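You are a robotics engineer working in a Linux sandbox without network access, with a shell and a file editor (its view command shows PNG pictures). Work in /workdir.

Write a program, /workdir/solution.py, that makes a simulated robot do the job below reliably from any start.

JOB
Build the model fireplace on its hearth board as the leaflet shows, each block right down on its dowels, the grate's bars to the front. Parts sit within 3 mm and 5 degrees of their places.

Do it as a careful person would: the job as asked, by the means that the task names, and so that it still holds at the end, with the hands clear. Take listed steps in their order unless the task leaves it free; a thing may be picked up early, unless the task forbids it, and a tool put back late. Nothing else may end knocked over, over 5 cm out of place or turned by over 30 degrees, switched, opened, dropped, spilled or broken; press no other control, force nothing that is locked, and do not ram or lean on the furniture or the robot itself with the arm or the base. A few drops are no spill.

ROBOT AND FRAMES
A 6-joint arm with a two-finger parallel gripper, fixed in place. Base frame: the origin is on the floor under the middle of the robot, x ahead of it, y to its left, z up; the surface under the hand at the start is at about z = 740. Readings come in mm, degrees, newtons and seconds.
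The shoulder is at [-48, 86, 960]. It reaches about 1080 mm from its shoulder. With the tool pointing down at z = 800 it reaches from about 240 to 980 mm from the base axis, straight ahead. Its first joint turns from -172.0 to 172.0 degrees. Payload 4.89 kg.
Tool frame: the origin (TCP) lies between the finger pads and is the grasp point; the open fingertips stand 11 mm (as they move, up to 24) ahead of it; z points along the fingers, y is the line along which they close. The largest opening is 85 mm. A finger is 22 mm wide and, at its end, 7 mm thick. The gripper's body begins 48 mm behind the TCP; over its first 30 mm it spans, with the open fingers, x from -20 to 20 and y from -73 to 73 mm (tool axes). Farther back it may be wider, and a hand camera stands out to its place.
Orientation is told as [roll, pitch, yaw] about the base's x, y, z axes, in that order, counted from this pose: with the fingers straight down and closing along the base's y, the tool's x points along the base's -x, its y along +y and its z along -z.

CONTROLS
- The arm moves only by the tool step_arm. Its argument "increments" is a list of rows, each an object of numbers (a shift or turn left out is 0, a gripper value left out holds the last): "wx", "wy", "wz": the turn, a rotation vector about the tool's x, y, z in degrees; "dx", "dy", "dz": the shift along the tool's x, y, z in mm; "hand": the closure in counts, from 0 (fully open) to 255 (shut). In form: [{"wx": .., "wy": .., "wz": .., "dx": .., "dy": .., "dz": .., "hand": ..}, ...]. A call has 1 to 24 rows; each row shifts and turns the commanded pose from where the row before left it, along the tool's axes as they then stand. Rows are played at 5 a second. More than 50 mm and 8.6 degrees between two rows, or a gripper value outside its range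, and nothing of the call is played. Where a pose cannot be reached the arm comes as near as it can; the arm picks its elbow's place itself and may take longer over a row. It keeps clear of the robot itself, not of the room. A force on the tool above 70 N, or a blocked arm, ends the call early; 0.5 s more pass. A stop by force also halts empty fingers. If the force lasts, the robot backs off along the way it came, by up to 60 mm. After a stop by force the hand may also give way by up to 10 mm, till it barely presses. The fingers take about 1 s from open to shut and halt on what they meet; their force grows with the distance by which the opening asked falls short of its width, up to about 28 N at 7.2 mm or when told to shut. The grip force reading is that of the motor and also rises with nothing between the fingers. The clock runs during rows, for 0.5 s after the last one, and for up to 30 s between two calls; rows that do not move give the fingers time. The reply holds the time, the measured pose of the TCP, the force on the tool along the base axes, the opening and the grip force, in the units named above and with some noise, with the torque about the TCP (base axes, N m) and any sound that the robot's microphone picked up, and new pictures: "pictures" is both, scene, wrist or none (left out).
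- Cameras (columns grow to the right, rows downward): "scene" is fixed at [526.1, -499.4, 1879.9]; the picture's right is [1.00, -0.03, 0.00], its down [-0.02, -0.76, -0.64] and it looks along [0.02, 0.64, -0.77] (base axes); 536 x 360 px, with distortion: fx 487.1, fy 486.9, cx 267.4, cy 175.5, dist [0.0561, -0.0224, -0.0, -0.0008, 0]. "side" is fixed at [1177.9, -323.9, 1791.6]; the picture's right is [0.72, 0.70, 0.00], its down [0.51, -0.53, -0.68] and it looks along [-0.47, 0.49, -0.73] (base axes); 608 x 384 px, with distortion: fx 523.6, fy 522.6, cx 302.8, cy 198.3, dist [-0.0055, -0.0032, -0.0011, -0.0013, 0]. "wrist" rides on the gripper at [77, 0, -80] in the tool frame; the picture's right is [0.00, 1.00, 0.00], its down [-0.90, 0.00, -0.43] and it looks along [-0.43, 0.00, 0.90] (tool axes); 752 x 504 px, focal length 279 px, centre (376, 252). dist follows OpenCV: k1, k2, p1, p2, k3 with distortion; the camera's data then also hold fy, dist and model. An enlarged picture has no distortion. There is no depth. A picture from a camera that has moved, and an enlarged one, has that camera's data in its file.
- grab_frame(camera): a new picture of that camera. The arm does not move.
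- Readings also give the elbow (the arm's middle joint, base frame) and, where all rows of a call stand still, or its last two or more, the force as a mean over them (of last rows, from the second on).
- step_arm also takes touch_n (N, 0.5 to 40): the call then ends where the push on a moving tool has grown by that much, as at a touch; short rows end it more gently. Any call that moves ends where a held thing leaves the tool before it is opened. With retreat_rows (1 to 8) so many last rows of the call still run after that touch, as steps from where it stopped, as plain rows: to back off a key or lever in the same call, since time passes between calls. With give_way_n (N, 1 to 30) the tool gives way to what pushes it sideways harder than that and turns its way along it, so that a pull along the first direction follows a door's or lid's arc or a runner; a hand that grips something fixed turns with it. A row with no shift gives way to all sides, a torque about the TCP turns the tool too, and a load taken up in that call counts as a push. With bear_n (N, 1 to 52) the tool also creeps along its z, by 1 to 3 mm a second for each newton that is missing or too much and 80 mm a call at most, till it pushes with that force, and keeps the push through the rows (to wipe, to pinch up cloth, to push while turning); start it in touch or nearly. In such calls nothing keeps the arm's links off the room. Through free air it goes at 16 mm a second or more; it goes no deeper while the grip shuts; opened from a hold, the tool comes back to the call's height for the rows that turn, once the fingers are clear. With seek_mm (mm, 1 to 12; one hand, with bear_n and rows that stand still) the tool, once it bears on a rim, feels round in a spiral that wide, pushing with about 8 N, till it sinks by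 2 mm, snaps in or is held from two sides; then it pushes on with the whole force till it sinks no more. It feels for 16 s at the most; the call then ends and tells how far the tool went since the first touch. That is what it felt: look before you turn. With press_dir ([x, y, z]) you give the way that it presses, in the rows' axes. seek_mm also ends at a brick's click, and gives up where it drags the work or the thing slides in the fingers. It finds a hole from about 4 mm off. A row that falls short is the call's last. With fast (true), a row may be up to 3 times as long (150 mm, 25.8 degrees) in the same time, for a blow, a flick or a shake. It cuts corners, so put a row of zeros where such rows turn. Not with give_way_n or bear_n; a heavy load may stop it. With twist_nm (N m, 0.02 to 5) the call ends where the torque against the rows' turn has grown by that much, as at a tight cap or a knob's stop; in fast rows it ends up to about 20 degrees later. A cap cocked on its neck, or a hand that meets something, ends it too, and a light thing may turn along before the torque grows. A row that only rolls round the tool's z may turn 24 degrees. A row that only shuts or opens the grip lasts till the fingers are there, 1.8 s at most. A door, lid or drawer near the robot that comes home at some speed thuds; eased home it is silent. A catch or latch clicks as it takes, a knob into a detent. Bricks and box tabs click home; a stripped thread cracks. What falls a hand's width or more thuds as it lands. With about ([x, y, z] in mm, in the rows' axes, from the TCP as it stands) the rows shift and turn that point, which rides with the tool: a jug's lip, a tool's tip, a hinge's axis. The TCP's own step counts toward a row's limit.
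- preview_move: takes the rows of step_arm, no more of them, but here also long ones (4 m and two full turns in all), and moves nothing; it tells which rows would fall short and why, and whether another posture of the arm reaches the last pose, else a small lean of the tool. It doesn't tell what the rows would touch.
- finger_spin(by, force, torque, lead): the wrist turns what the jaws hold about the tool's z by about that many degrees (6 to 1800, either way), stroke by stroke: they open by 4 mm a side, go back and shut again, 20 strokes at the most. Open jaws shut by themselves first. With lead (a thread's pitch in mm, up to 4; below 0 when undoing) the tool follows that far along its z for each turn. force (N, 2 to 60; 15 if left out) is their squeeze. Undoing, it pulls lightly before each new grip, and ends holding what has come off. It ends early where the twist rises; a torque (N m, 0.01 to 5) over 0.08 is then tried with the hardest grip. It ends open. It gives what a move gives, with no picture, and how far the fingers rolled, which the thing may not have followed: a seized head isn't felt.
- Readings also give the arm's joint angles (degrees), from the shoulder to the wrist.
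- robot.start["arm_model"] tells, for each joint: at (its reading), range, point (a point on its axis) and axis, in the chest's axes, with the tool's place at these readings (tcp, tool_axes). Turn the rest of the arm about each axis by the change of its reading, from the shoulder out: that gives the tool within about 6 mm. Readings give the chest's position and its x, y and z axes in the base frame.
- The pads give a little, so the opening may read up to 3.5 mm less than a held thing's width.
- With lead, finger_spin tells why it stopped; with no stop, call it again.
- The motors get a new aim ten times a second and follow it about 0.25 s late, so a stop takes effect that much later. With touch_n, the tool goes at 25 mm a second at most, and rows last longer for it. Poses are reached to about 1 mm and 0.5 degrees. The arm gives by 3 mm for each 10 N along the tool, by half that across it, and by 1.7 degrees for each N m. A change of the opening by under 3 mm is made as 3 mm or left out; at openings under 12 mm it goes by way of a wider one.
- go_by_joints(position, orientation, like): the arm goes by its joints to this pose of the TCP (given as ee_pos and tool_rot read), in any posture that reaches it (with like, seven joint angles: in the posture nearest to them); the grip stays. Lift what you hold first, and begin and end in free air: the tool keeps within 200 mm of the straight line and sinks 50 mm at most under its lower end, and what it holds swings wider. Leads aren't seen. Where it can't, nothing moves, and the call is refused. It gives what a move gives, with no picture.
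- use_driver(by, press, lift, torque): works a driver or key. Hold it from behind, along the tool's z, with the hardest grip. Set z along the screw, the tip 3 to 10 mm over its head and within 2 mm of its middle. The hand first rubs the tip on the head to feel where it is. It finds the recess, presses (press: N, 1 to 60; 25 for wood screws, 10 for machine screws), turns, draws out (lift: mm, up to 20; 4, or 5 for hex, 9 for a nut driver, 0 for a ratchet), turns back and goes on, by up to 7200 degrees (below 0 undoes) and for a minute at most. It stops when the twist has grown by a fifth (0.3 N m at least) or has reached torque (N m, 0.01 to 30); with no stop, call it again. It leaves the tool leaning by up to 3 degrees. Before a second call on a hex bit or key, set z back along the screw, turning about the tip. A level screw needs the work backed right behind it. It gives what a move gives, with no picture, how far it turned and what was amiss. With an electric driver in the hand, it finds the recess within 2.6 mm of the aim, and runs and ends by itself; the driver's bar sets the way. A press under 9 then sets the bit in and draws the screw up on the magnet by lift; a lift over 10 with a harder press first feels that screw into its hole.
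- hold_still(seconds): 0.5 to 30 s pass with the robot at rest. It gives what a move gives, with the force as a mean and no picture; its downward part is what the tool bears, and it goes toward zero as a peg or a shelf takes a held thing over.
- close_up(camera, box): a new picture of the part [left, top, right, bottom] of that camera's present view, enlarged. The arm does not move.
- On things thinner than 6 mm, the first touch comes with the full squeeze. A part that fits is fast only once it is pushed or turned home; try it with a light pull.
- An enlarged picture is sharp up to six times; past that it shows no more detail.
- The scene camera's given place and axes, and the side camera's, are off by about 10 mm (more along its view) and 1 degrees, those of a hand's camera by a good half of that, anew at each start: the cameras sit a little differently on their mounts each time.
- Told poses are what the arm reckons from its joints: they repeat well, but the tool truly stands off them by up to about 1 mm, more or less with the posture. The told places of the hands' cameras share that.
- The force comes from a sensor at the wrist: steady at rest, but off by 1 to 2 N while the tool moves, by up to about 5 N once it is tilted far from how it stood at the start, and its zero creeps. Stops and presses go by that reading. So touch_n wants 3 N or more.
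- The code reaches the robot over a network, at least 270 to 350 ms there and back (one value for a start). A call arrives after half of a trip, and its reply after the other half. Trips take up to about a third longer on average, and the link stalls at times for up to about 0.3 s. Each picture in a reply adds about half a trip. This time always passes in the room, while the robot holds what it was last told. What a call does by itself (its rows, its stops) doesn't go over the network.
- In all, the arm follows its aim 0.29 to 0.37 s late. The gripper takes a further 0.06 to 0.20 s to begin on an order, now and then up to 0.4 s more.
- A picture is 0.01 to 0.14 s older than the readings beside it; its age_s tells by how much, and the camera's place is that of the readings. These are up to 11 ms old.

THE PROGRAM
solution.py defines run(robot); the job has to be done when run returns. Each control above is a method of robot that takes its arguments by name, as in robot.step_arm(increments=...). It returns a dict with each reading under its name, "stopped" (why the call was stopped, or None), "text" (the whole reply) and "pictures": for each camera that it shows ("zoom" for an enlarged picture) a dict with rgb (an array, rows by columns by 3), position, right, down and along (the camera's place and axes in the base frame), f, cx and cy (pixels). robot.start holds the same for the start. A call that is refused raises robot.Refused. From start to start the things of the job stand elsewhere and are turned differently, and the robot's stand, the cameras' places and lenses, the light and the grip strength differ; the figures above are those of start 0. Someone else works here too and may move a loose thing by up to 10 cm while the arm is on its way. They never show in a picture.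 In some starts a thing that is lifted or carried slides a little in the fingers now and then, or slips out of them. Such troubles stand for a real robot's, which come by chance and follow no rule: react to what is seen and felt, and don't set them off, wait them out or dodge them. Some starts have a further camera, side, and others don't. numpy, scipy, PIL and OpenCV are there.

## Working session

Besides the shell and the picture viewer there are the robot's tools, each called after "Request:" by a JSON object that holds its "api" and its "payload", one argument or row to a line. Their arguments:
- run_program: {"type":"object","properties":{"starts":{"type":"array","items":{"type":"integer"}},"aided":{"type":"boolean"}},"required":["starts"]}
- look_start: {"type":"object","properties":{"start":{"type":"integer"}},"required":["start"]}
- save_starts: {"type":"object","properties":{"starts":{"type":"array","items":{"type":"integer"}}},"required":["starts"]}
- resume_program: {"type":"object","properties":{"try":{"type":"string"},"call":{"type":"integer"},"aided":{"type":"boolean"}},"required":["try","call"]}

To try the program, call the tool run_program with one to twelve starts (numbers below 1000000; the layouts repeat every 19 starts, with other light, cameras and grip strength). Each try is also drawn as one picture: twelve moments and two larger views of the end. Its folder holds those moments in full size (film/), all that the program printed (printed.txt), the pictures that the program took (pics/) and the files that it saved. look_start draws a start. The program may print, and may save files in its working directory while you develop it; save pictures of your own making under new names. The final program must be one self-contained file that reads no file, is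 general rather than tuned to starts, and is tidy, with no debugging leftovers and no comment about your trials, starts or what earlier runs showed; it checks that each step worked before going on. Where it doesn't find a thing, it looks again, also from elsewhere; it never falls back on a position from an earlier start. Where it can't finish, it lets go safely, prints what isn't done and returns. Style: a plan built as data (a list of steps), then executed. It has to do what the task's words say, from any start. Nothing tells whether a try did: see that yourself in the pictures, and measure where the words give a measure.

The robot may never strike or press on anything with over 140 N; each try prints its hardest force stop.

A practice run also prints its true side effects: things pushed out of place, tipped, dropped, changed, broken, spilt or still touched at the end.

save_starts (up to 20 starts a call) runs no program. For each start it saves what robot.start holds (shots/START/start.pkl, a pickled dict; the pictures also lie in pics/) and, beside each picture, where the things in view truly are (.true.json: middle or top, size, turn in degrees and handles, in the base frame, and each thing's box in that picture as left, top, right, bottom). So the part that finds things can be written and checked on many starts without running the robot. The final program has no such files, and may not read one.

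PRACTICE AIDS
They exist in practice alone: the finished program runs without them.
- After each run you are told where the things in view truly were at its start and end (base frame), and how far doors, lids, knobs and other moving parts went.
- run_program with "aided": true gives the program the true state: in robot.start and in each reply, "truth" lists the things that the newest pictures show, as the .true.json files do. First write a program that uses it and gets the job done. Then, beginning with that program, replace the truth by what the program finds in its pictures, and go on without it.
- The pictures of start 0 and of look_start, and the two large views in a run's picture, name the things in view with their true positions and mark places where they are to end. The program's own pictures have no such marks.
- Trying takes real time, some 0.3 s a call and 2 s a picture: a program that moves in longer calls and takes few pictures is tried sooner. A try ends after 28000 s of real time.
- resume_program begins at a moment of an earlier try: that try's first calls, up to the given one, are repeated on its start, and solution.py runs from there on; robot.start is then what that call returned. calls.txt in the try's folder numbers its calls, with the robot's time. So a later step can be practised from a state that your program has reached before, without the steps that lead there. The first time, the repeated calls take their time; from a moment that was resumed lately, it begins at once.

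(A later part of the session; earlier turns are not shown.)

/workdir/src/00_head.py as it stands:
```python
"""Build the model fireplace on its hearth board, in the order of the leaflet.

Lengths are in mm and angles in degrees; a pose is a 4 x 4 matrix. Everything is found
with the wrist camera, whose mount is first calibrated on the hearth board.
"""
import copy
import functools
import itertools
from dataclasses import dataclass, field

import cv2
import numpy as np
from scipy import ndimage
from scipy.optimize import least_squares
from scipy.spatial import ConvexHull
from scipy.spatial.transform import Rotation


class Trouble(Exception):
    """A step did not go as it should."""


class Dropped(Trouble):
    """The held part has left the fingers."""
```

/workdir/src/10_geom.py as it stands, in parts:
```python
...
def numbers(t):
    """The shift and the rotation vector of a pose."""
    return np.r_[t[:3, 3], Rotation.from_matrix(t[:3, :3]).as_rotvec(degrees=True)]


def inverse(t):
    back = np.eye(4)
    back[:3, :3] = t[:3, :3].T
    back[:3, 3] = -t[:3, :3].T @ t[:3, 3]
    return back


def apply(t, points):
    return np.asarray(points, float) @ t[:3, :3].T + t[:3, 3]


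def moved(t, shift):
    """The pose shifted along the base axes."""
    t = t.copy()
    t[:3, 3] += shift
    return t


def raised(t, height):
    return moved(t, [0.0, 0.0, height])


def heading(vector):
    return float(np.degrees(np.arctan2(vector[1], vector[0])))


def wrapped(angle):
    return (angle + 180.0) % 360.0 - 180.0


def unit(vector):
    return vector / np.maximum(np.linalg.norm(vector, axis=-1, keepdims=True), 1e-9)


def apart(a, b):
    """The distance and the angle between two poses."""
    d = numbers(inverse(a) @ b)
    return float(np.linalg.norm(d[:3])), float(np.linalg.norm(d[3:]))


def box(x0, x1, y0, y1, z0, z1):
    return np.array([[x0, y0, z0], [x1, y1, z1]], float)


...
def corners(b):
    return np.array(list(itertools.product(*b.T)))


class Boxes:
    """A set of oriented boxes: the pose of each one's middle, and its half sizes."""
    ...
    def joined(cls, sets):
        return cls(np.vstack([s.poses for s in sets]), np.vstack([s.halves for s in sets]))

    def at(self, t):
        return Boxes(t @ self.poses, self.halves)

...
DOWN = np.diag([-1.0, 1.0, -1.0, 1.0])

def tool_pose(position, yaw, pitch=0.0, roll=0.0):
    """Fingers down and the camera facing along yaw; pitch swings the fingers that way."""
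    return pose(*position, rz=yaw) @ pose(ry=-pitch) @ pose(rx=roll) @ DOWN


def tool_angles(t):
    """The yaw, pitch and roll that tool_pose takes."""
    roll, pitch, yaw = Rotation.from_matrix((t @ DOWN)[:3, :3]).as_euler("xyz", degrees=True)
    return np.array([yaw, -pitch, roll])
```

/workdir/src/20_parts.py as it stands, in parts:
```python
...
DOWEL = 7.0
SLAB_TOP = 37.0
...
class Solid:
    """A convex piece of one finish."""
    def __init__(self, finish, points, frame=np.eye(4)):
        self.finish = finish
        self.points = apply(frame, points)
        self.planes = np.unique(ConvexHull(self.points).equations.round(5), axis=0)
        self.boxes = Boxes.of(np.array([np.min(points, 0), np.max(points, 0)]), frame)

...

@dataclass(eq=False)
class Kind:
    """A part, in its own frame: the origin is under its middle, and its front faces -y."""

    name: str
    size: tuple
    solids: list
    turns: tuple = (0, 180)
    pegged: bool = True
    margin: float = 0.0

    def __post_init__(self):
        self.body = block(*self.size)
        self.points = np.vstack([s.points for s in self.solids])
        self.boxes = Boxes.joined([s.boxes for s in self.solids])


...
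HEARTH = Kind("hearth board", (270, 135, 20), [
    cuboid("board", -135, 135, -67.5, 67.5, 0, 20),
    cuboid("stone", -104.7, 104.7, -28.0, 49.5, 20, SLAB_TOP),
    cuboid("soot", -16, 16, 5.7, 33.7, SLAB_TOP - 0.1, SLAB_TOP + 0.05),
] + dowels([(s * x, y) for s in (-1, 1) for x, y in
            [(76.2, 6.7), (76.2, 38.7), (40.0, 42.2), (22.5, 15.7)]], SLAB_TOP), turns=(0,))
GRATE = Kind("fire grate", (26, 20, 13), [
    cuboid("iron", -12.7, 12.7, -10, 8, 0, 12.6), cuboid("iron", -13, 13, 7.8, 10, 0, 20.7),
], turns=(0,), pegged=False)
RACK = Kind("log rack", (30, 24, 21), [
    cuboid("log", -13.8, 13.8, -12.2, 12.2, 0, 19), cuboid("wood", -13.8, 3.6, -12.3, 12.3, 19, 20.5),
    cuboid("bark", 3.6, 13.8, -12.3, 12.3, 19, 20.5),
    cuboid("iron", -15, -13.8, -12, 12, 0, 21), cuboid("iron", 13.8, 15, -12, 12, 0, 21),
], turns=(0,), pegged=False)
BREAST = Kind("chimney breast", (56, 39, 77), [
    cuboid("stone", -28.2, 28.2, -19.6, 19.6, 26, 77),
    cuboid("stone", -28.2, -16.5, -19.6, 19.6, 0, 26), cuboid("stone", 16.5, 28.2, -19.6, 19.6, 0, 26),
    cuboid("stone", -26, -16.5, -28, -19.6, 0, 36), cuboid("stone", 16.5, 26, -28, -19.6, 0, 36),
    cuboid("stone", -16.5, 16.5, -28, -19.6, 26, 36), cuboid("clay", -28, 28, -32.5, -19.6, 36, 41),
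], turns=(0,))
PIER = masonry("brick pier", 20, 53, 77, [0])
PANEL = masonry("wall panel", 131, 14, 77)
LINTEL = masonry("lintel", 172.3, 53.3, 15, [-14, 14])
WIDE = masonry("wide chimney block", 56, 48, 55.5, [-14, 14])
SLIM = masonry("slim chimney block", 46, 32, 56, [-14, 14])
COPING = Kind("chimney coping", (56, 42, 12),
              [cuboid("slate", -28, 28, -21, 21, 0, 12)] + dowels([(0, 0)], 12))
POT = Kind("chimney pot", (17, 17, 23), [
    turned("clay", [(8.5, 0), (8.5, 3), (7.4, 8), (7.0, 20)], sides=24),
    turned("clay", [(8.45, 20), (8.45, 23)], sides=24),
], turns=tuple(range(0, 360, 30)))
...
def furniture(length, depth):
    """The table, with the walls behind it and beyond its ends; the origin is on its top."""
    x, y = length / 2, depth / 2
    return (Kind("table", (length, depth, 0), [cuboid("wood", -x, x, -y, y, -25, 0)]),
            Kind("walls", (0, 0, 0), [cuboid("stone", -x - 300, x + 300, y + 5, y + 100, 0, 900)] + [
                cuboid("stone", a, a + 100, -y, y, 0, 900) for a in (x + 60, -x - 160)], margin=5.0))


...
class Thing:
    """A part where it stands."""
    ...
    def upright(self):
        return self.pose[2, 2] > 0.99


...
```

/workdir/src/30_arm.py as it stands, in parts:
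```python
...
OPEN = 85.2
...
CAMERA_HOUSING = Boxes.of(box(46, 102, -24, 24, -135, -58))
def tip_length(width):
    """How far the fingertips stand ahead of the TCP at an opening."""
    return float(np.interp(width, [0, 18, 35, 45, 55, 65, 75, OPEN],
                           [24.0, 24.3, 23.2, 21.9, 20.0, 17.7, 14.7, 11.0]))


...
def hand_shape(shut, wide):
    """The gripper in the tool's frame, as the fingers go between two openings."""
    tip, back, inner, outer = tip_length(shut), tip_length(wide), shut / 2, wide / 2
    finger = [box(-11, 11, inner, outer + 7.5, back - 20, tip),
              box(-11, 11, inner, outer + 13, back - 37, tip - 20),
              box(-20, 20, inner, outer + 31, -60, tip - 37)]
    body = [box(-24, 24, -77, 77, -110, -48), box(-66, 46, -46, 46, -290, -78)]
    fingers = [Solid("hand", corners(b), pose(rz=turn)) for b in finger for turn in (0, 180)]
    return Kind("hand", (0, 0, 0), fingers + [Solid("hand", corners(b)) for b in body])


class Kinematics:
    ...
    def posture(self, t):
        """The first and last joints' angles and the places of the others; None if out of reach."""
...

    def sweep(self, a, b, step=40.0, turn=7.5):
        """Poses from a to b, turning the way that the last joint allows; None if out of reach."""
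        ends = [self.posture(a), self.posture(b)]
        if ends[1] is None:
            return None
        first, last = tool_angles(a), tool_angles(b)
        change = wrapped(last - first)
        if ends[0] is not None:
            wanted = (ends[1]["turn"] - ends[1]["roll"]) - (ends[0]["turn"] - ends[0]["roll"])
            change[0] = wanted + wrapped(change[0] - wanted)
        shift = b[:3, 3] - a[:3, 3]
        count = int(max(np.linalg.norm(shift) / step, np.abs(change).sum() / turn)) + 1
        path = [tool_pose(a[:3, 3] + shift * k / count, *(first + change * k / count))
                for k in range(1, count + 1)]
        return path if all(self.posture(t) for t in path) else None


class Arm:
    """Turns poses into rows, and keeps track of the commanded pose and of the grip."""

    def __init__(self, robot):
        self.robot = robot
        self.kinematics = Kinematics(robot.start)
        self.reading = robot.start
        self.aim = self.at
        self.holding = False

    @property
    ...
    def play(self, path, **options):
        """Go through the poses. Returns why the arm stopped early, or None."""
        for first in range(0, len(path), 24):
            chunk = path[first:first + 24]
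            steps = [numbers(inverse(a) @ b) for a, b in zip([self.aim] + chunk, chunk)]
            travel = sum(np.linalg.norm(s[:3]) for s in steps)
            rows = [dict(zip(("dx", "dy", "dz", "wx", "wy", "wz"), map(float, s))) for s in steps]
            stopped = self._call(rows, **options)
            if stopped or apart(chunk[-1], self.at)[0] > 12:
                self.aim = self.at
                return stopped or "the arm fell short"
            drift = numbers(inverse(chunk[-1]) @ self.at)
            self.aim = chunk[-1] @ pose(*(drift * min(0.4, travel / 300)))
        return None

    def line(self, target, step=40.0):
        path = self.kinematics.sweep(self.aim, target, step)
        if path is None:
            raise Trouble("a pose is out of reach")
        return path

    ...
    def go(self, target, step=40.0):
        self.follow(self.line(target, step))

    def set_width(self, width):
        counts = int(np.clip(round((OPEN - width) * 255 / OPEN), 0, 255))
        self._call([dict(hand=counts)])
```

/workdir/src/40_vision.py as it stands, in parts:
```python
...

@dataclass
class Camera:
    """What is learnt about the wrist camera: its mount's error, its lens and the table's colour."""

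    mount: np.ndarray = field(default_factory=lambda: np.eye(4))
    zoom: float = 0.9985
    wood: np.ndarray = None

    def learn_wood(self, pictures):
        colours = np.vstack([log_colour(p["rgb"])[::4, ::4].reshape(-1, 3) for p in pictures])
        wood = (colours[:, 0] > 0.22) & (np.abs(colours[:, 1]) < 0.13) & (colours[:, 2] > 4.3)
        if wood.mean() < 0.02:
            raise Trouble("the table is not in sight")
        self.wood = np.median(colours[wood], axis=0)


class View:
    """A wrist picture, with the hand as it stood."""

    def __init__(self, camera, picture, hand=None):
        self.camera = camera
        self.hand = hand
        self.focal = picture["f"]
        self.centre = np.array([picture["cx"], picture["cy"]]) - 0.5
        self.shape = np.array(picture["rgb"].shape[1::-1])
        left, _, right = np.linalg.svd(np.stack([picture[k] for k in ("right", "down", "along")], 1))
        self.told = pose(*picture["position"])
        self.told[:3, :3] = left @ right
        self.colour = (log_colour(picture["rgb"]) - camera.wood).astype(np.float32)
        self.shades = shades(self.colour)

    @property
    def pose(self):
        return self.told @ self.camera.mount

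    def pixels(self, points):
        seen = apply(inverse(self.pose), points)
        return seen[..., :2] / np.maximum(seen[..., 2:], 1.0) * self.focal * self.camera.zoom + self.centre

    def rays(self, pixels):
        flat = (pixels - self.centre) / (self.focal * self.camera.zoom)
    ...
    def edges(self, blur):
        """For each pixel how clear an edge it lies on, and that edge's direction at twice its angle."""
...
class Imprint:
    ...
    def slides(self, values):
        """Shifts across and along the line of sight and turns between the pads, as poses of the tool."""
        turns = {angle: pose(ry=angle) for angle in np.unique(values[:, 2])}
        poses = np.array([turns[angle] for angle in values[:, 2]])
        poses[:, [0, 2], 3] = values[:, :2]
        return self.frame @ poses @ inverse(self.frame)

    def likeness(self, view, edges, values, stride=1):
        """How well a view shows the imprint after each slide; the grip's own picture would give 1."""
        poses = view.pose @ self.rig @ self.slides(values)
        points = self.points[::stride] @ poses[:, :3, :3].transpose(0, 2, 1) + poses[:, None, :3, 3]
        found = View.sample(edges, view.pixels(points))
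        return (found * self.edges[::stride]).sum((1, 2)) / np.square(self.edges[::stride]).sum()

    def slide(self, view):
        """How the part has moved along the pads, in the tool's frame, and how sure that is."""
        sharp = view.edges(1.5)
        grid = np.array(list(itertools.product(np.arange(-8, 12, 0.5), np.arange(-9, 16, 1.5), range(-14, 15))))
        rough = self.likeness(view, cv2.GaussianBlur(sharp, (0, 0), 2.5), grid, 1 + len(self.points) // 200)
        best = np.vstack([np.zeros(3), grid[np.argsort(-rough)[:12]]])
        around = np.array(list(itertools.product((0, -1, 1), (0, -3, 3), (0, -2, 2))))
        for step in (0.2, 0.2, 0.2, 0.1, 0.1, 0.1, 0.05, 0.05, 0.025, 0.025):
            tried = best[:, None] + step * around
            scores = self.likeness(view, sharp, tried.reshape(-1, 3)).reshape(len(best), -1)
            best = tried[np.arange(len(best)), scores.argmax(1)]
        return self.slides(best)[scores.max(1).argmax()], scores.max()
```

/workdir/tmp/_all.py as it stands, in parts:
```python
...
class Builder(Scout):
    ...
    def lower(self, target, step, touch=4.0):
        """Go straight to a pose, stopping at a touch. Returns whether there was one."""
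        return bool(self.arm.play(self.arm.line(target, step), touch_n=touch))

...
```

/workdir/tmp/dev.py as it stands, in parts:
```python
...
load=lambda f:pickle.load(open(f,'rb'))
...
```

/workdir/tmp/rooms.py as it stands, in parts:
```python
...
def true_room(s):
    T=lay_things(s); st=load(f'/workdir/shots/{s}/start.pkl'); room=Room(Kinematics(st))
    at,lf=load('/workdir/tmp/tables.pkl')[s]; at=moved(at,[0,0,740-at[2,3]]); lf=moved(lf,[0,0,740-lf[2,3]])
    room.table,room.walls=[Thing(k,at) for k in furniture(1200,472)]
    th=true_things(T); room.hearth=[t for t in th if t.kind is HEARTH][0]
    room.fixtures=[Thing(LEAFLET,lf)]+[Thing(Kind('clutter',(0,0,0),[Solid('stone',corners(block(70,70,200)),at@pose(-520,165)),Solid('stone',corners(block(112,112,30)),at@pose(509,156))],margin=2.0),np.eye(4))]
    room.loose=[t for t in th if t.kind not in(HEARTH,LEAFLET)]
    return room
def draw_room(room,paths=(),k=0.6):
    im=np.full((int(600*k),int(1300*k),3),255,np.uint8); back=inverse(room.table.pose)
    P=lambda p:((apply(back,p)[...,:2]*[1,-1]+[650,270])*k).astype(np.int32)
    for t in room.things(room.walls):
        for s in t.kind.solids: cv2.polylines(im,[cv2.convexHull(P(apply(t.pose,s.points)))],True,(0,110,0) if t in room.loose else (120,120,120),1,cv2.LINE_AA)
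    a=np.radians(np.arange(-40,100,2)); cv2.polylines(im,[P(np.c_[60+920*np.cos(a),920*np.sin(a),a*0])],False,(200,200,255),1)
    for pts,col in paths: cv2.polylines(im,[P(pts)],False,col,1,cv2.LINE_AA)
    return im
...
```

```bash
cd /workdir && python3 - <<'E'
import re
def sub(f,old,new,cnt=1):
    s=open(f).read(); assert old in s,(f,old); open(f,'w').write(s.replace(old,new) if cnt==0 else s.replace(old,new,cnt))
def between(f,a,b,new):
    s=open(f).read(); i=s.index(a); j=s.index(b,i) if b else len(s); open(f,'w').write(s[:i]+new+s[j:])
sub('src/00_head.py','''from scipy import ndimage
from scipy.optimize import least_squares
''','')
sub('src/00_head.py','''class Dropped(Trouble):
    """The held part has left the fingers."""


''','')
between('src/10_geom.py','    def at(self, t):','DOWN = ','''    def at(self, poses):
        """The set at a pose, or once at each of several."""
        poses = np.reshape(poses, (-1, 1, 4, 4))
        return Boxes(poses @ self.poses, np.tile(self.halves, (len(poses), 1)))

    def grown(self, margin):
        return Boxes(self.poses, self.halves + margin)

    def _along_axes(self, other, i, j):
        """For pairs of boxes: the axes that may part them, and their offset and extent along each."""
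        a, b = self.poses[i, :3, :3], other.poses[j, :3, :3]
        own, theirs = a.transpose(0, 2, 1), b.transpose(0, 2, 1)
        crossed = np.cross(own[:, :, None], theirs[:, None]).reshape(-1, 9, 3)
        axes = unit(np.hstack([own, theirs, crossed]) + 1e-7)
        offset = axes @ (self.poses[i, :3, 3:] - other.poses[j, :3, 3:])
        extent = np.abs(axes @ a) @ self.halves[i, :, None] + np.abs(axes @ b) @ other.halves[j, :, None]
        return axes, offset[..., 0], extent[..., 0]

    def _bounds(self):
        return self.poses[:, :3, 3], (np.abs(self.poses[:, :3, :3]) @ self.halves[..., None])[..., 0]

    def _near(self, other, far):
        (own, own_size), (theirs, their_size) = self._bounds(), other._bounds()
        return np.nonzero((np.abs(own[:, None] - theirs) < own_size[:, None] + their_size + far).all(-1))

    def gap(self, other, far=30.0):
        """The least room between the two sets; negative where they overlap."""
        _, offset, extent = self._along_axes(other, *self._near(other, far))
        return float((np.abs(offset) - extent).max(1).min(initial=far))

    def lifts(self, other):
        """How far each box has to rise to be over the other set; -inf where it passes beside it."""
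        i, j = self._near(other, [0, 0, np.inf])
        axes, offset, extent = self._along_axes(other, i, j)
        ends = np.stack([-extent - offset, extent - offset]) / axes[..., 2]
        enter, leave = ends.min(0).max(1), ends.max(0).min(1)
        lifts = np.full(len(self.poses), -np.inf)
        np.maximum.at(lifts, i[enter < leave], leave[enter < leave])
        return lifts


''')
between('src/10_geom.py','def tool_pose(','def tool_angles','''def tool_poses(values):
    """Poses from rows of x, y, z, yaw, pitch and roll."""
    poses = np.tile(np.eye(4), (len(values), 1, 1))
    poses[:, :3, :3] = Rotation.from_euler("xyz", values[:, :2:-1] * [1, -1, 1], degrees=True).as_matrix()
    poses[:, :3, 3] = values[:, :3]
    return poses @ DOWN


def tool_pose(position, yaw, pitch=0.0, roll=0.0):
    """Fingers down and the camera facing along yaw; pitch swings the fingers that way."""
    return tool_poses(np.array([[*position, yaw, pitch, roll]], float))[0]


''')
# ---- parts
f='src/20_parts.py'
between(f,'@dataclass(eq=False)\nclass Kind','    def __post_init__','''@dataclass(eq=False)
class Kind:
    """A part, in its own frame: the origin is under its middle, and its front faces -y.

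    turns leave it alike, margin is the doubt about its shape, and berth the room left in passing it.
    """

    name: str
    size: tuple
    solids: list
    turns: tuple = (0, 180)
    margin: float = 0.0
    berth: float = 15.0

''')
sub(f,", pegged=False","",0)
sub(f,"y + 5, y + 100","y + 19, y + 100"); sub(f,"margin=5.0))","margin=2.0,\n                 berth=1.0))")
between(f,'@dataclass\nclass Step',None,'''@dataclass
class Gate:
    """An edge that a part has to pass: its height over the part's place, the offsets to try, the push."""

    level: float
    offsets: list
    force: float


ON_DOWELS = Gate(DOWEL, sorted(itertools.product((0, 1.5, -1.5, 3, -3), repeat=2),
                               key=lambda offset: np.hypot(*offset))[:13], 22)
BETWEEN_PIERS = Gate(77, [(0.5 * k, 1.6) for k in sorted(range(-6, 7), key=abs)], 4)
AGAINST_BREAST = Gate(DOWEL, [(0, 0.2), (0, 1.2), (0, -0.8), (0, 2.2)], 15)


@dataclass(eq=False)
class Step:
    """One part of the leaflet: its place on the hearth, the way down, and where it is pressed home."""

    name: str
    kind: Kind
    place: tuple
    gates: tuple = ()
    press: tuple = ()


PLAN = [
    Step("grate", GRATE, (0, 19.7, SLAB_TOP)),
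    Step("left log rack", RACK, (-47.2, 15.7, SLAB_TOP)),
    Step("right log rack", RACK, (47.2, 15.7, SLAB_TOP)),
    Step("chimney breast", BREAST, (0, 15.7, SLAB_TOP), (ON_DOWELS,), ((-16, 0), (16, 0))),
    Step("left pier", PIER, (-76.2, 22.7, SLAB_TOP), (ON_DOWELS,), ((0, -16), (0, 16))),
    Step("right pier", PIER, (76.2, 22.7, SLAB_TOP), (ON_DOWELS,), ((0, -16), (0, 16))),
    Step("wall panel", PANEL, (0, 42.2, SLAB_TOP), (BETWEEN_PIERS, AGAINST_BREAST), ((-44, 0), (44, 0))),
    Step("lintel", LINTEL, (0, 22.7, SLAB_TOP + 77), (ON_DOWELS,), ((-72, 0), (72, 0))),
    Step("wide chimney block", WIDE, (0, 22.7, SLAB_TOP + 92), (ON_DOWELS,), ((0, 0),)),
    Step("slim chimney block", SLIM, (0, 22.7, SLAB_TOP + 147.5), (ON_DOWELS,), ((0, 0),)),
    Step("coping", COPING, (0, 22.7, SLAB_TOP + 203.5), (ON_DOWELS,), ((-14, 0), (14, 0))),
    Step("chimney pot", POT, (0, 22.7, SLAB_TOP + 215.5), (ON_DOWELS,), ((0, 0),)),
]


def hearth_with(steps):
    """The hearth board with the parts of some steps on it."""
    solids = [Solid(s.finish, s.own, pose(*step.place) @ s.frame) for step in steps for s in step.kind.solids]
    return Kind(HEARTH.name, HEARTH.size, HEARTH.solids + solids)


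''')
sub(f,'''        self.finish = finish
''','''        self.finish, self.own, self.frame = finish, points, frame
''')
# ---- arm
f='src/30_arm.py'
sub(f,'''    finger = [box(-11, 11, inner, outer + 7.5, back - 20, tip),
              box(-11, 11, inner, outer + 13, back - 37, tip - 20),
              box(-20, 20, inner, outer + 31, -60, tip - 37)]
    body = [box(-24, 24, -77, 77, -110, -48),''','''    knuckle = np.interp(wide, [0, 30, 65, OPEN], [64, 68, 71, 77])
    finger = [box(-11, 11, inner, outer + 7.5, back - 20, tip),
              box(-11, 11, inner, outer + 13, back - 37, tip - 20),
              box(-20, 20, inner, outer + 31, -60, tip - 37)]
    body = [box(-24, 24, -knuckle, knuckle, -110, -48),''')
between(f,'    def sweep(self','class Arm:','''    def span(self, a, b):
        """Two poses as rows for tool_poses, turned the way round that the last joint allows."""
        ends = [self.posture(a), self.posture(b)]
        first = np.r_[a[:3, 3], tool_angles(a)]
        change = np.r_[b[:3, 3] - a[:3, 3], wrapped(tool_angles(b) - first[3:])]
        if None not in ends:
            wanted = (ends[1]["turn"] - ends[1]["roll"]) - (ends[0]["turn"] - ends[0]["roll"])
            change[3] = wanted + wrapped(change[3] - wanted)
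        return np.array([first, first + change])

    def through(self, stops, step, turn=7.5):
        """Evenly spaced poses through rows for tool_poses; None if any is out of reach."""
        change = np.diff(stops, axis=0)
        rows = np.maximum(np.linalg.norm(change[:, :3], axis=1) / step, np.abs(change[:, 3:]).sum(1) / turn)
        marks = np.r_[0, np.cumsum(rows + 1e-6)]
        evenly = np.linspace(0, marks[-1], int(marks[-1]) + 2)[1:]
        path = list(tool_poses(np.stack([np.interp(evenly, marks, column) for column in stops.T], 1)))
        return path if all(self.posture(t) for t in path) else None

    def sweep(self, a, b, step=40.0):
        return self.through(self.span(a, b), step)


''')
sub(f,"        self.holding = False\n","")
sub(f,'''            if stopped or apart(chunk[-1], self.at)[0] > 12:''','''            if stopped or apart(chunk[-1], self.at)[0] > 20:''')
sub(f,'''    def set_width(self''','''    def lower(self, depth, force=4.0, step=1.0):
        """Go straight down till the push has grown by a force. Returns whether it did."""
        start, before = self.aim, self.at
        stopped = self.play(self.line(raised(start, -depth), step), touch_n=force)
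        if stopped:
            self.aim = raised(start, self.at[2, 3] - before[2, 3])
        elif self.at[2, 3] > self.aim[2, 3] + 1.5:
            self.go(raised(self.aim, self.at[2, 3] - self.aim[2, 3]))
        return bool(stopped)

    def settle(self, target):
        """Come down exactly to a pose, making up on the last few mm for the play in the joints."""
        path = self.line(raised(target, 3), 3)
        for height in (3, 2, 1, 0):
            stopped = self.play(path, touch_n=8)
            if stopped:
                raise Trouble(stopped)
            error = numbers(inverse(self.at) @ raised(target, height))
            path = [raised(self.aim @ pose(*(0.8 * error)), -1)]

    def set_width(self''')
sub('src/40_vision.py','''        return self.slides(best)[scores.max(1).argmax()], scores.max()
''','''        still = self.likeness(view, sharp, np.zeros((1, 3)))[0]
        slide = self.slides(best)[scores.max(1).argmax()] if scores.max() > 1.08 * still else np.eye(4)
        return slide, scores.max()
''')
E
cat > src/50_room.py <<'E'
# ---------------------------------------------------------------- ways through the room

OVER_LOOSE_PARTS = 125.0


class Room:
    """What is known to stand where, and the ways of the hand through it."""

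    def __init__(self, kinematics):
        self.kinematics = kinematics
        self.table = self.walls = self.hearth = None
        self.fixtures, self.loose = [], []

    def changed(self, without, added=()):
        """The room as it would be with one loose part gone and others come."""
        room = copy.copy(self)
        room.loose = [t for t in self.loose if t is not without] + list(added)
        return room

    def things(self, *without):
        known = [self.table, self.walls, self.hearth] + self.fixtures + self.loose
        return [t for t in known if t is not None and t not in without]

    def obstacles(self, *without, berth=0.0):
        return Boxes.joined([t.boxes.grown(t.kind.margin + berth * t.kind.berth)
                             for t in self.things(*without)])

    def inside(self, points):
        """How far points lie within the table's edges."""
        local = apply(inverse(self.table.pose), points)
        return (self.table.kind.body[1, :2] - np.abs(local[..., :2])).min(-1)

    def clearance(self, path, shape, obstacles):
        """The least room round the arm and a shape in the tool's frame, over some poses."""
        links = [self.kinematics.links(t) for t in path]
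        if None in links:
            return -np.inf
        return Boxes.joined(links + [shape.at(path)]).gap(obstacles)

    def hover(self, at, shape, *without):
        """How far the tool has to rise from a pose to be free to travel; None if it can't."""
        links, obstacles = self.kinematics.links(at), self.obstacles(*without, berth=1)
        if links is None:
            return None
        height = max(Boxes.joined([links, shape.at(at)]).lifts(obstacles).max() + 2, 0)
        return height if height < 200 and self.clearance([raised(at, height)], shape, obstacles) > 0 else None

    def detours(self, a, b, floor):
        """Ways from a to b as lists of poses that keep over a height: low and straight ones first."""
        front = -self.table.pose[:3, 1]

        def lifted(t, height, back):
            inward = -unit(t[:3, 3] * [1, 1, 0])
            t = moved(t, front * back + [0, 0, max(height - t[2, 3], 0)])
            shifts = (moved(t, inward * pull) for pull in range(0, 200, 20))
            return next((s for s in shifts if self.kinematics.posture(s)), t)

        if min(a[2, 3], b[2, 3]) > floor or apart(a, b)[0] < 130:
            yield [b]
        level = max(a[2, 3], b[2, 3], floor)
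        options = itertools.product((0, 30, 60, 100, 150, 210, 280), (0, 50, 110, 180))
        for up, back in sorted(options, key=lambda o: o[0] + 1.2 * o[1]):
            yield [lifted(a, level + up, 0), lifted(a, level + up, back),
                   lifted(b, level + up, back), lifted(b, level + up, 0), b]
            if back:
                yield [lifted(a, level + up, back), lifted(b, level + up, back), b]

    def route(self, a, b, shape):
        """A free path from a to b, high enough to pass a part that has been moved unseen."""
        for berth in (1, 0.5):
            obstacles = self.obstacles(berth=berth)
            least = min(0, *(self.clearance([t], shape, obstacles) for t in (a, b))) - 0.5
            for stops in self.detours(a, b, self.table.pose[2, 3] + OVER_LOOSE_PARTS):
                path = []
                for first, last in zip([a] + stops, stops):
                    leg = self.kinematics.sweep(first, last, step=35) if first is not last else []
                    if leg is None or self.clearance([first] + leg, shape, obstacles) < max(least, -15 * berth):
                        break
                    path += leg
                else:
                    return path
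        raise Trouble("there is no free way for the hand")

    def skims(self, ends, shape):
        """Ways by one waypoint, each as low as the shape can pass, as rows for tool_poses."""
        obstacles, share = self.obstacles(berth=1), np.linspace(0, 1, 16)[:, None]
        length = np.linalg.norm(ends[1, :2] - ends[0, :2])
        ahead = unit(ends[1, :2] - ends[0, :2] + 1e-6)
        for along, aside, turned_by in itertools.product((0.1, 0.35, 0.6, 0.8), range(-200, 201, 40), (0, 1)):
            via = np.r_[ends[0, :2] + along * length * ahead + aside * ahead[::-1] * [-1, 1], ends[turned_by, 2:]]
            stops = np.vstack([ends[0] + share * (via - ends[0]), via + share[1:] * (ends[1] - via)])
            lifts = shape.at(tool_poses(stops)).lifts(obstacles).reshape(len(stops), -1).max(1)
            needed = np.pad(stops[:, 2] + lifts + 2, 1, mode="edge")
            needed = np.max([needed[:-2], needed[1:-1], needed[2:]], axis=0)
            stops[:, 2] = np.maximum(needed, ends[:, 2].min() - 40)
            if stops[:, 2].max() < ends[:, 2].max() + 200:
                yield np.vstack([ends[0], stops, ends[1]])
                stops[len(share):, 2] = np.maximum(stops[len(share):, 2], ends[1, 2])
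                yield np.vstack([ends[0], stops, ends[1]])

    def risk(self, stops, load):
        """What harm a part would do by falling, summed along a way."""
        middles = (stops[1:] + stops[:-1]) / 2
        boxes = load.at(tool_poses(middles))
        centres = boxes.poses[:, :3, 3].reshape(len(middles), -1, 3).mean(1)
        harm = 1 + (centres[:, 2] - self.table.pose[2, 3]) / 40 + np.clip(70 - self.inside(centres), 0, 70) / 3
        for things, weight in [(self.loose + self.fixtures, 6), ([self.hearth], 4)]:
            if things:
                below = boxes.grown(12).lifts(Boxes.joined([t.boxes for t in things])) > -np.inf
                harm += weight * below.reshape(len(middles), -1).any(1)
        return harm @ np.linalg.norm(np.diff(stops, axis=0), axis=1)

    def carry(self, a, b, hand, load):
        """A path for a held part that keeps low, and over the bare table where it can."""
        shape, obstacles = Boxes.joined([hand, load, CAMERA_HOUSING]), self.obstacles(berth=0.4)
        for stops in sorted(self.skims(self.kinematics.span(a, b), shape), key=lambda s: self.risk(s, load)):
            path = self.kinematics.through(stops, step=25)
            if path and self.clearance(path[1:], shape, obstacles) > 0:
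                return path
        return self.route(a, b, shape)


# ---------------------------------------------------------------- grasps

GRIP_PLAY, RELEASE_PLAY = 10, 7
PAD = np.array([(x, 0, -z) for x in np.linspace(-10, 10, 9) for z in np.linspace(1, 25, 11)])
TILTS = (0, 10, -10, 20, -20, 32, -32, 45, -45, 55, -55)
MAKESHIFT = 12.0


@dataclass
class Grasp:
    """The tool's pose in a part's frame. If the hand leans as it grips, the part tips into line with it."""

    tool: np.ndarray
    width: float
    cost: float
    lean: float = 0.0

    def hand(self, play=0):
        return hand_shape(round(self.width), min(round(self.width) + play, round(OPEN))).boxes

    def taking(self, part):
        return part.pose @ self.tool @ pose(z=11) @ pose(rx=self.lean) @ pose(z=-11)


@dataclass
class Move:
    """How a part is taken, where it is put down, and how high the hand hovers at each end."""

    part: Thing
    grasp: Grasp
    target: np.ndarray
    lift: float
    drop: float
    cost: float


def pinches(part, axis, turn):
    """The ways to take a part across one of its axes."""
    kind, at = part.kind, part.pose @ pose(rz=turn)
    width, across = kind.size[axis], at[:3, axis]
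    if width > OPEN - 8 or abs(across[2]) > 0.6:
        return
    frame = pose(*part.middle, rz=heading(across) - 90) @ pose(rx=np.degrees(np.arcsin(across[2])))
    half = apply(inverse(frame) @ at, corners(kind.body)).max(0)
    reach = max(int((half[0] - 9) // 8), 0)
    lows = {max(2.2, 2 * half[2] - bite) - half[2] for bite in (26, 18, 12, 8)}
    leans = (0, 6, -6, 11, -11) if half[2] > 3 * half[1] else (0,)
    to_part, to_body = inverse(part.pose) @ frame, inverse(at) @ frame
    for side, tilt in itertools.product((0, 180), TILTS):
        slant = tool_pose((0, 0, 11 * abs(np.sin(np.radians(tilt)))), side, tilt)
        for along, low in itertools.product(8.0 * np.arange(-reach, reach + 1), lows):
            tip = moved(slant, [along, 0, low])
            pad = apply(to_body @ tip, PAD)
            touching = ((pad > kind.body[0]) & (pad < kind.body[1])).all(1)
            if touching.mean() > 0.18:
                lever = abs(apply(tip, PAD[touching])[:, 0].mean())
                end_in_sight = half[0] - along * (-1 if side else 1) < 95
                cost = touching.mean() ** -0.5 + lever / 25 + abs(tilt) / 20 + (tilt / 40) ** 2
                for lean in leans:
                    yield Grasp(to_part @ tip @ pose(z=-tip_length(width)), width,
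                                cost + abs(lean) / 5 + 0.5 * (not end_in_sight), lean)


def by_dowels(part):
    """The ways to take the lintel by its two dowels, where the hand can't get across it."""
    for side, tilt in itertools.product((90, -90), TILTS):
        height = part.kind.size[2] + 0.4 + 11 * abs(np.sin(np.radians(tilt)))
        corner = 11 * np.sign(tilt) * np.cos(np.radians(tilt))
        tip = pose(rz=side) @ tool_pose((corner, 0, height), 0, tilt)
        yield Grasp(tip @ pose(z=-tip_length(33)), 33, MAKESHIFT + abs(tilt) / 20)


def grasps(part):
    """The ways to take a part as it stands, the firmest first."""
    turns = (0, 30, 60) if len(part.kind.turns) > 2 and part.upright else (0,)
    found = [g for turn in turns for axis in range(3) for g in pinches(part, axis, turn)]
    if part.kind is LINTEL and part.upright:
        found += by_dowels(part)
    return sorted(found, key=lambda g: g.cost)


def approach(room, part, at, grasp, play):
    """The cost and the height of a straight way down to a part; None if there is none."""
    hand = grasp.hand(play)
    if at[2, 2] > -0.5 or room.clearance([at], hand, room.table.boxes) < 2:
        return None
    obstacles = room.obstacles(room.table)
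    if room.clearance([at], hand, obstacles) < 1.2:
        return None
    laden = Boxes.joined([hand, part.kind.boxes.at(inverse(grasp.tool))])
    heights = [room.hover(at, laden), room.changed(None, [part]).hover(at, hand)]
    if None in heights:
        return None
    gap = room.clearance([raised(at, h) for h in np.arange(9, max(heights), 15)], hand, obstacles)
    return (5 / min(gap, 14), max(heights)) if gap >= 1.2 else None


def plan_move(room, part, targets, limit=np.inf):
    """The best way to take a part and put it at one of the targets, given with their costs."""
    best, rest = None, room.changed(part)
    for grasp in grasps(part):
        if grasp.cost + 0.7 >= (best.cost if best else limit):
            break
        at = grasp.taking(part)
        fingers = hand_shape(round(grasp.width) + 2, round(grasp.width) + GRIP_PLAY).boxes
        usable = [(extra, t) for extra, t in targets if (t @ grasp.tool)[2, 2] < -0.5]
        if not usable or not room.kinematics.posture(at) or fingers.at(grasp.tool).gap(part.kind.boxes) <= 0:
            continue
        pick = approach(rest, part, at, grasp, GRIP_PLAY)
        for extra, target in usable if pick else []:
            cost, least = grasp.cost + pick[0] + extra, best.cost if best else limit
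            put = cost + 0.35 < least and approach(rest, Thing(part.kind, target), target @ grasp.tool,
                                                   grasp, RELEASE_PLAY)
            if put and cost + put[0] < least:
                best = Move(part, grasp, target, pick[1], put[1], cost + put[0])
    return best


def laid(kind, turn):
    """A part turned onto the face that is nearest to down, with its middle over the origin."""
    up = turn[2, :3]
    face = np.sign(up) * (np.abs(up) == np.abs(up).max())
    at = np.eye(4)
    at[:3, :3] = Rotation.align_vectors([[0, 0, 1]], [turn[:3, :3] @ face])[0].as_matrix() @ turn[:3, :3]
    body = apply(at, corners(kind.body))
    return moved(at, -np.r_[body.mean(0)[:2], min(body[:, 2].min(), apply(at, kind.points)[:, 2].min() + 0.3)])


def turns_to_go(kind, at):
    """How many quarter turns in the fingers it takes to stand a part up."""
    if abs(at[2, 2]) > 0.7:
        return 0 if at[2, 2] > 0 else 2
    return 1 if kind.size[int(abs(at[2, 0]) > 0.7)] <= OPEN - 8 else 2


def spots(room, part, rests, count=6):
    """Roomy places on the table, well within reach and near the part, for it to lie in given ways."""
    grid = apply(room.table.pose, [(x, y, 0) for x in range(-560, 561, 40) for y in range(-200, 201, 40)])
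    reach = np.linalg.norm(grid - room.kinematics.origin, axis=1)
    grid = grid[(reach > 430) & (reach < 850) & (room.inside(grid) > 70)]
    obstacles, found = room.obstacles(part, room.table), []
    for rest in rests:
        for turn in range(0, 360, 45):
            targets = [moved(pose(rz=turn) @ rest, point) for point in grid]
            gaps = np.array([part.kind.boxes.at(t).gap(obstacles, 90) for t in targets])
            costs = np.linalg.norm(grid - part.middle, axis=1) / 250 + 30 / np.maximum(gaps, 1) + abs(wrapped(turn)) / 250
            found += [(costs[k], targets[k]) for k in np.argsort(costs)[:count] if gaps[k] > 20]
    return sorted(found, key=lambda f: f[0])


def plan_next(room, part, places):
    """The move that brings a part to one of its places or, as it lies, a quarter turn nearer upright."""
    if part.upright:
        return plan_move(room, part, places, MAKESHIFT)
    rest = laid(part.kind, part.pose)
    tipped = [laid(part.kind, rest @ pose(0, 0, 0, *turn)) for turn in np.vstack([np.eye(3), -np.eye(3)]) * 90]
    better = [r for r in [rest] + tipped if turns_to_go(part.kind, r) < max(turns_to_go(part.kind, rest), 1)]
    return plan_move(room, part, spots(room, part, better))


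def plan_shift(room, part, places):
    """The move that lays a part somewhere else, as it is, so that its next move can be made."""
    for cost, target in spots(room, part, [laid(part.kind, part.pose)], 3):
        move = plan_move(room, part, [(cost, target)])
        there = Thing(part.kind, target)
        if move and plan_next(room.changed(part, [there]), there, places):
            return move
    return None


E
cat > tmp/t4.py <<'E'
exec(open('/workdir/tmp/rooms.py').read())
ims=[]
for s in map(int,sys.argv[1:]):
    room=true_room(s); out=[]; t0=time.time(); paths=[]; first=copy.copy(room); first.loose=list(room.loose); tc=0; last=None
    for k,step in enumerate(PLAN):
        place=room.hearth.pose@pose(*step.place); targets=[(0,place@pose(rz=t)) for t in step.kind.turns]
        for _ in range(2):
            parts=[p for p in room.loose if p.kind is step.kind]
            ms=[m for m in (plan_next(room,p,targets) for p in parts) if m]; direct=bool(ms)
            if not ms: ms=[m for m in (plan_shift(room,p,targets) for p in parts) if m]
            if not ms: out.append(step.name+':NONE'); room.loose.remove(parts[0]); break
            m=min(ms,key=lambda m:m.cost); a=tool_angles(m.grasp.tool)
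            if m.grasp.cost>1.7 and not(step.kind is PANEL and m.grasp.cost<3): out.append(f'{step.name}:{m.grasp.cost:.1f} tilt{a[1]:.0f} lean{m.grasp.lean} x{np.hypot(*apply(m.grasp.tool,[0,0,24])[:2]):.0f} {"" if direct else "SHIFT"}')
            A=raised(m.grasp.taking(m.part),m.lift); B=raised(m.target@m.grasp.tool,m.drop)
            if last is not None:
                try: room.route(last,A,m.grasp.hand(10))
                except Trouble: out.append(step.name+' NOROUTE')
            room.loose.remove(m.part); t1=time.time(); last=B
            try:
                P=room.carry(A,B,m.grasp.hand(),step.kind.boxes.at(inverse(m.grasp.tool))); paths.append((np.array([p[:3,3] for p in [A]+P]),tuple(int(v) for v in np.random.randint(0,220,3))))
                if max(p[2,3] for p in P)>max(A[2,3],B[2,3])+25: out.append(f'{step.name} high {max(p[2,3] for p in P)-740:.0f}')
            except Trouble: out.append(step.name+' NOCARRY')
            tc+=time.time()-t1
            if direct: break
            room.loose.append(Thing(step.kind,m.target))
        room.hearth=Thing(hearth_with(PLAN[:k+1]),room.hearth.pose)
    print(s,round(time.time()-t0),round(tc),out,flush=True)
    cv2.imwrite(f'/workdir/tmp/plan{s}.png',draw_room(first,paths))
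E
(python3 tmp/t4.py 0 1 2 3 4 5 > tmp/a.txt 2>&1 & python3 tmp/t4.py 6 7 9 10 11 17 > tmp/b.txt 2>&1; wait); cat tmp/a.txt tmp/b.txt
```

```text
0 13 9 ['right log rack high 130']
1 149 8 ['wall panel:NONE']
2 12 8 []
3 12 8 ['left log rack high 127', 'left pier high 206', 'right pier high 206', 'lintel:14.8 tilt-55 lean0.0 x7 SHIFT', 'chimney pot:2.8 tilt-20 lean0 x0 ']
4 11 8 ['lintel:2.4 tilt-0 lean0 x24 ', 'chimney pot:2.0 tilt10 lean0 x0 ']
5 11 8 []
6 12 9 []
7 8 6 ['lintel:4.1 tilt32 lean0 x10 ', 'chimney pot:5.3 tilt-45 lean0 x0 ']
9 114 7 ['left pier high 206', 'wall panel:NONE']
10 10 7 []
11 11 8 ['left pier high 206', 'lintel:2.5 tilt-10 lean0 x7 ', 'chimney pot:2.0 tilt10 lean0 x0 ']
17 12 8 ['right log rack high 127']
```

```bash
cd /workdir && wc -l src/*.py && cat build.sh
```

```text
   20 src/00_head.py
  145 src/10_geom.py
  194 src/20_parts.py
  178 src/30_arm.py
  339 src/40_vision.py
  160 src/45_search.py
  292 src/50_room.py
  124 src/60_scout.py
  115 src/70_build.py
 1567 total
#!/bin/sh
cat src/[0-9]*.py $1 > solution.py && python3 -m py_compile solution.py
```

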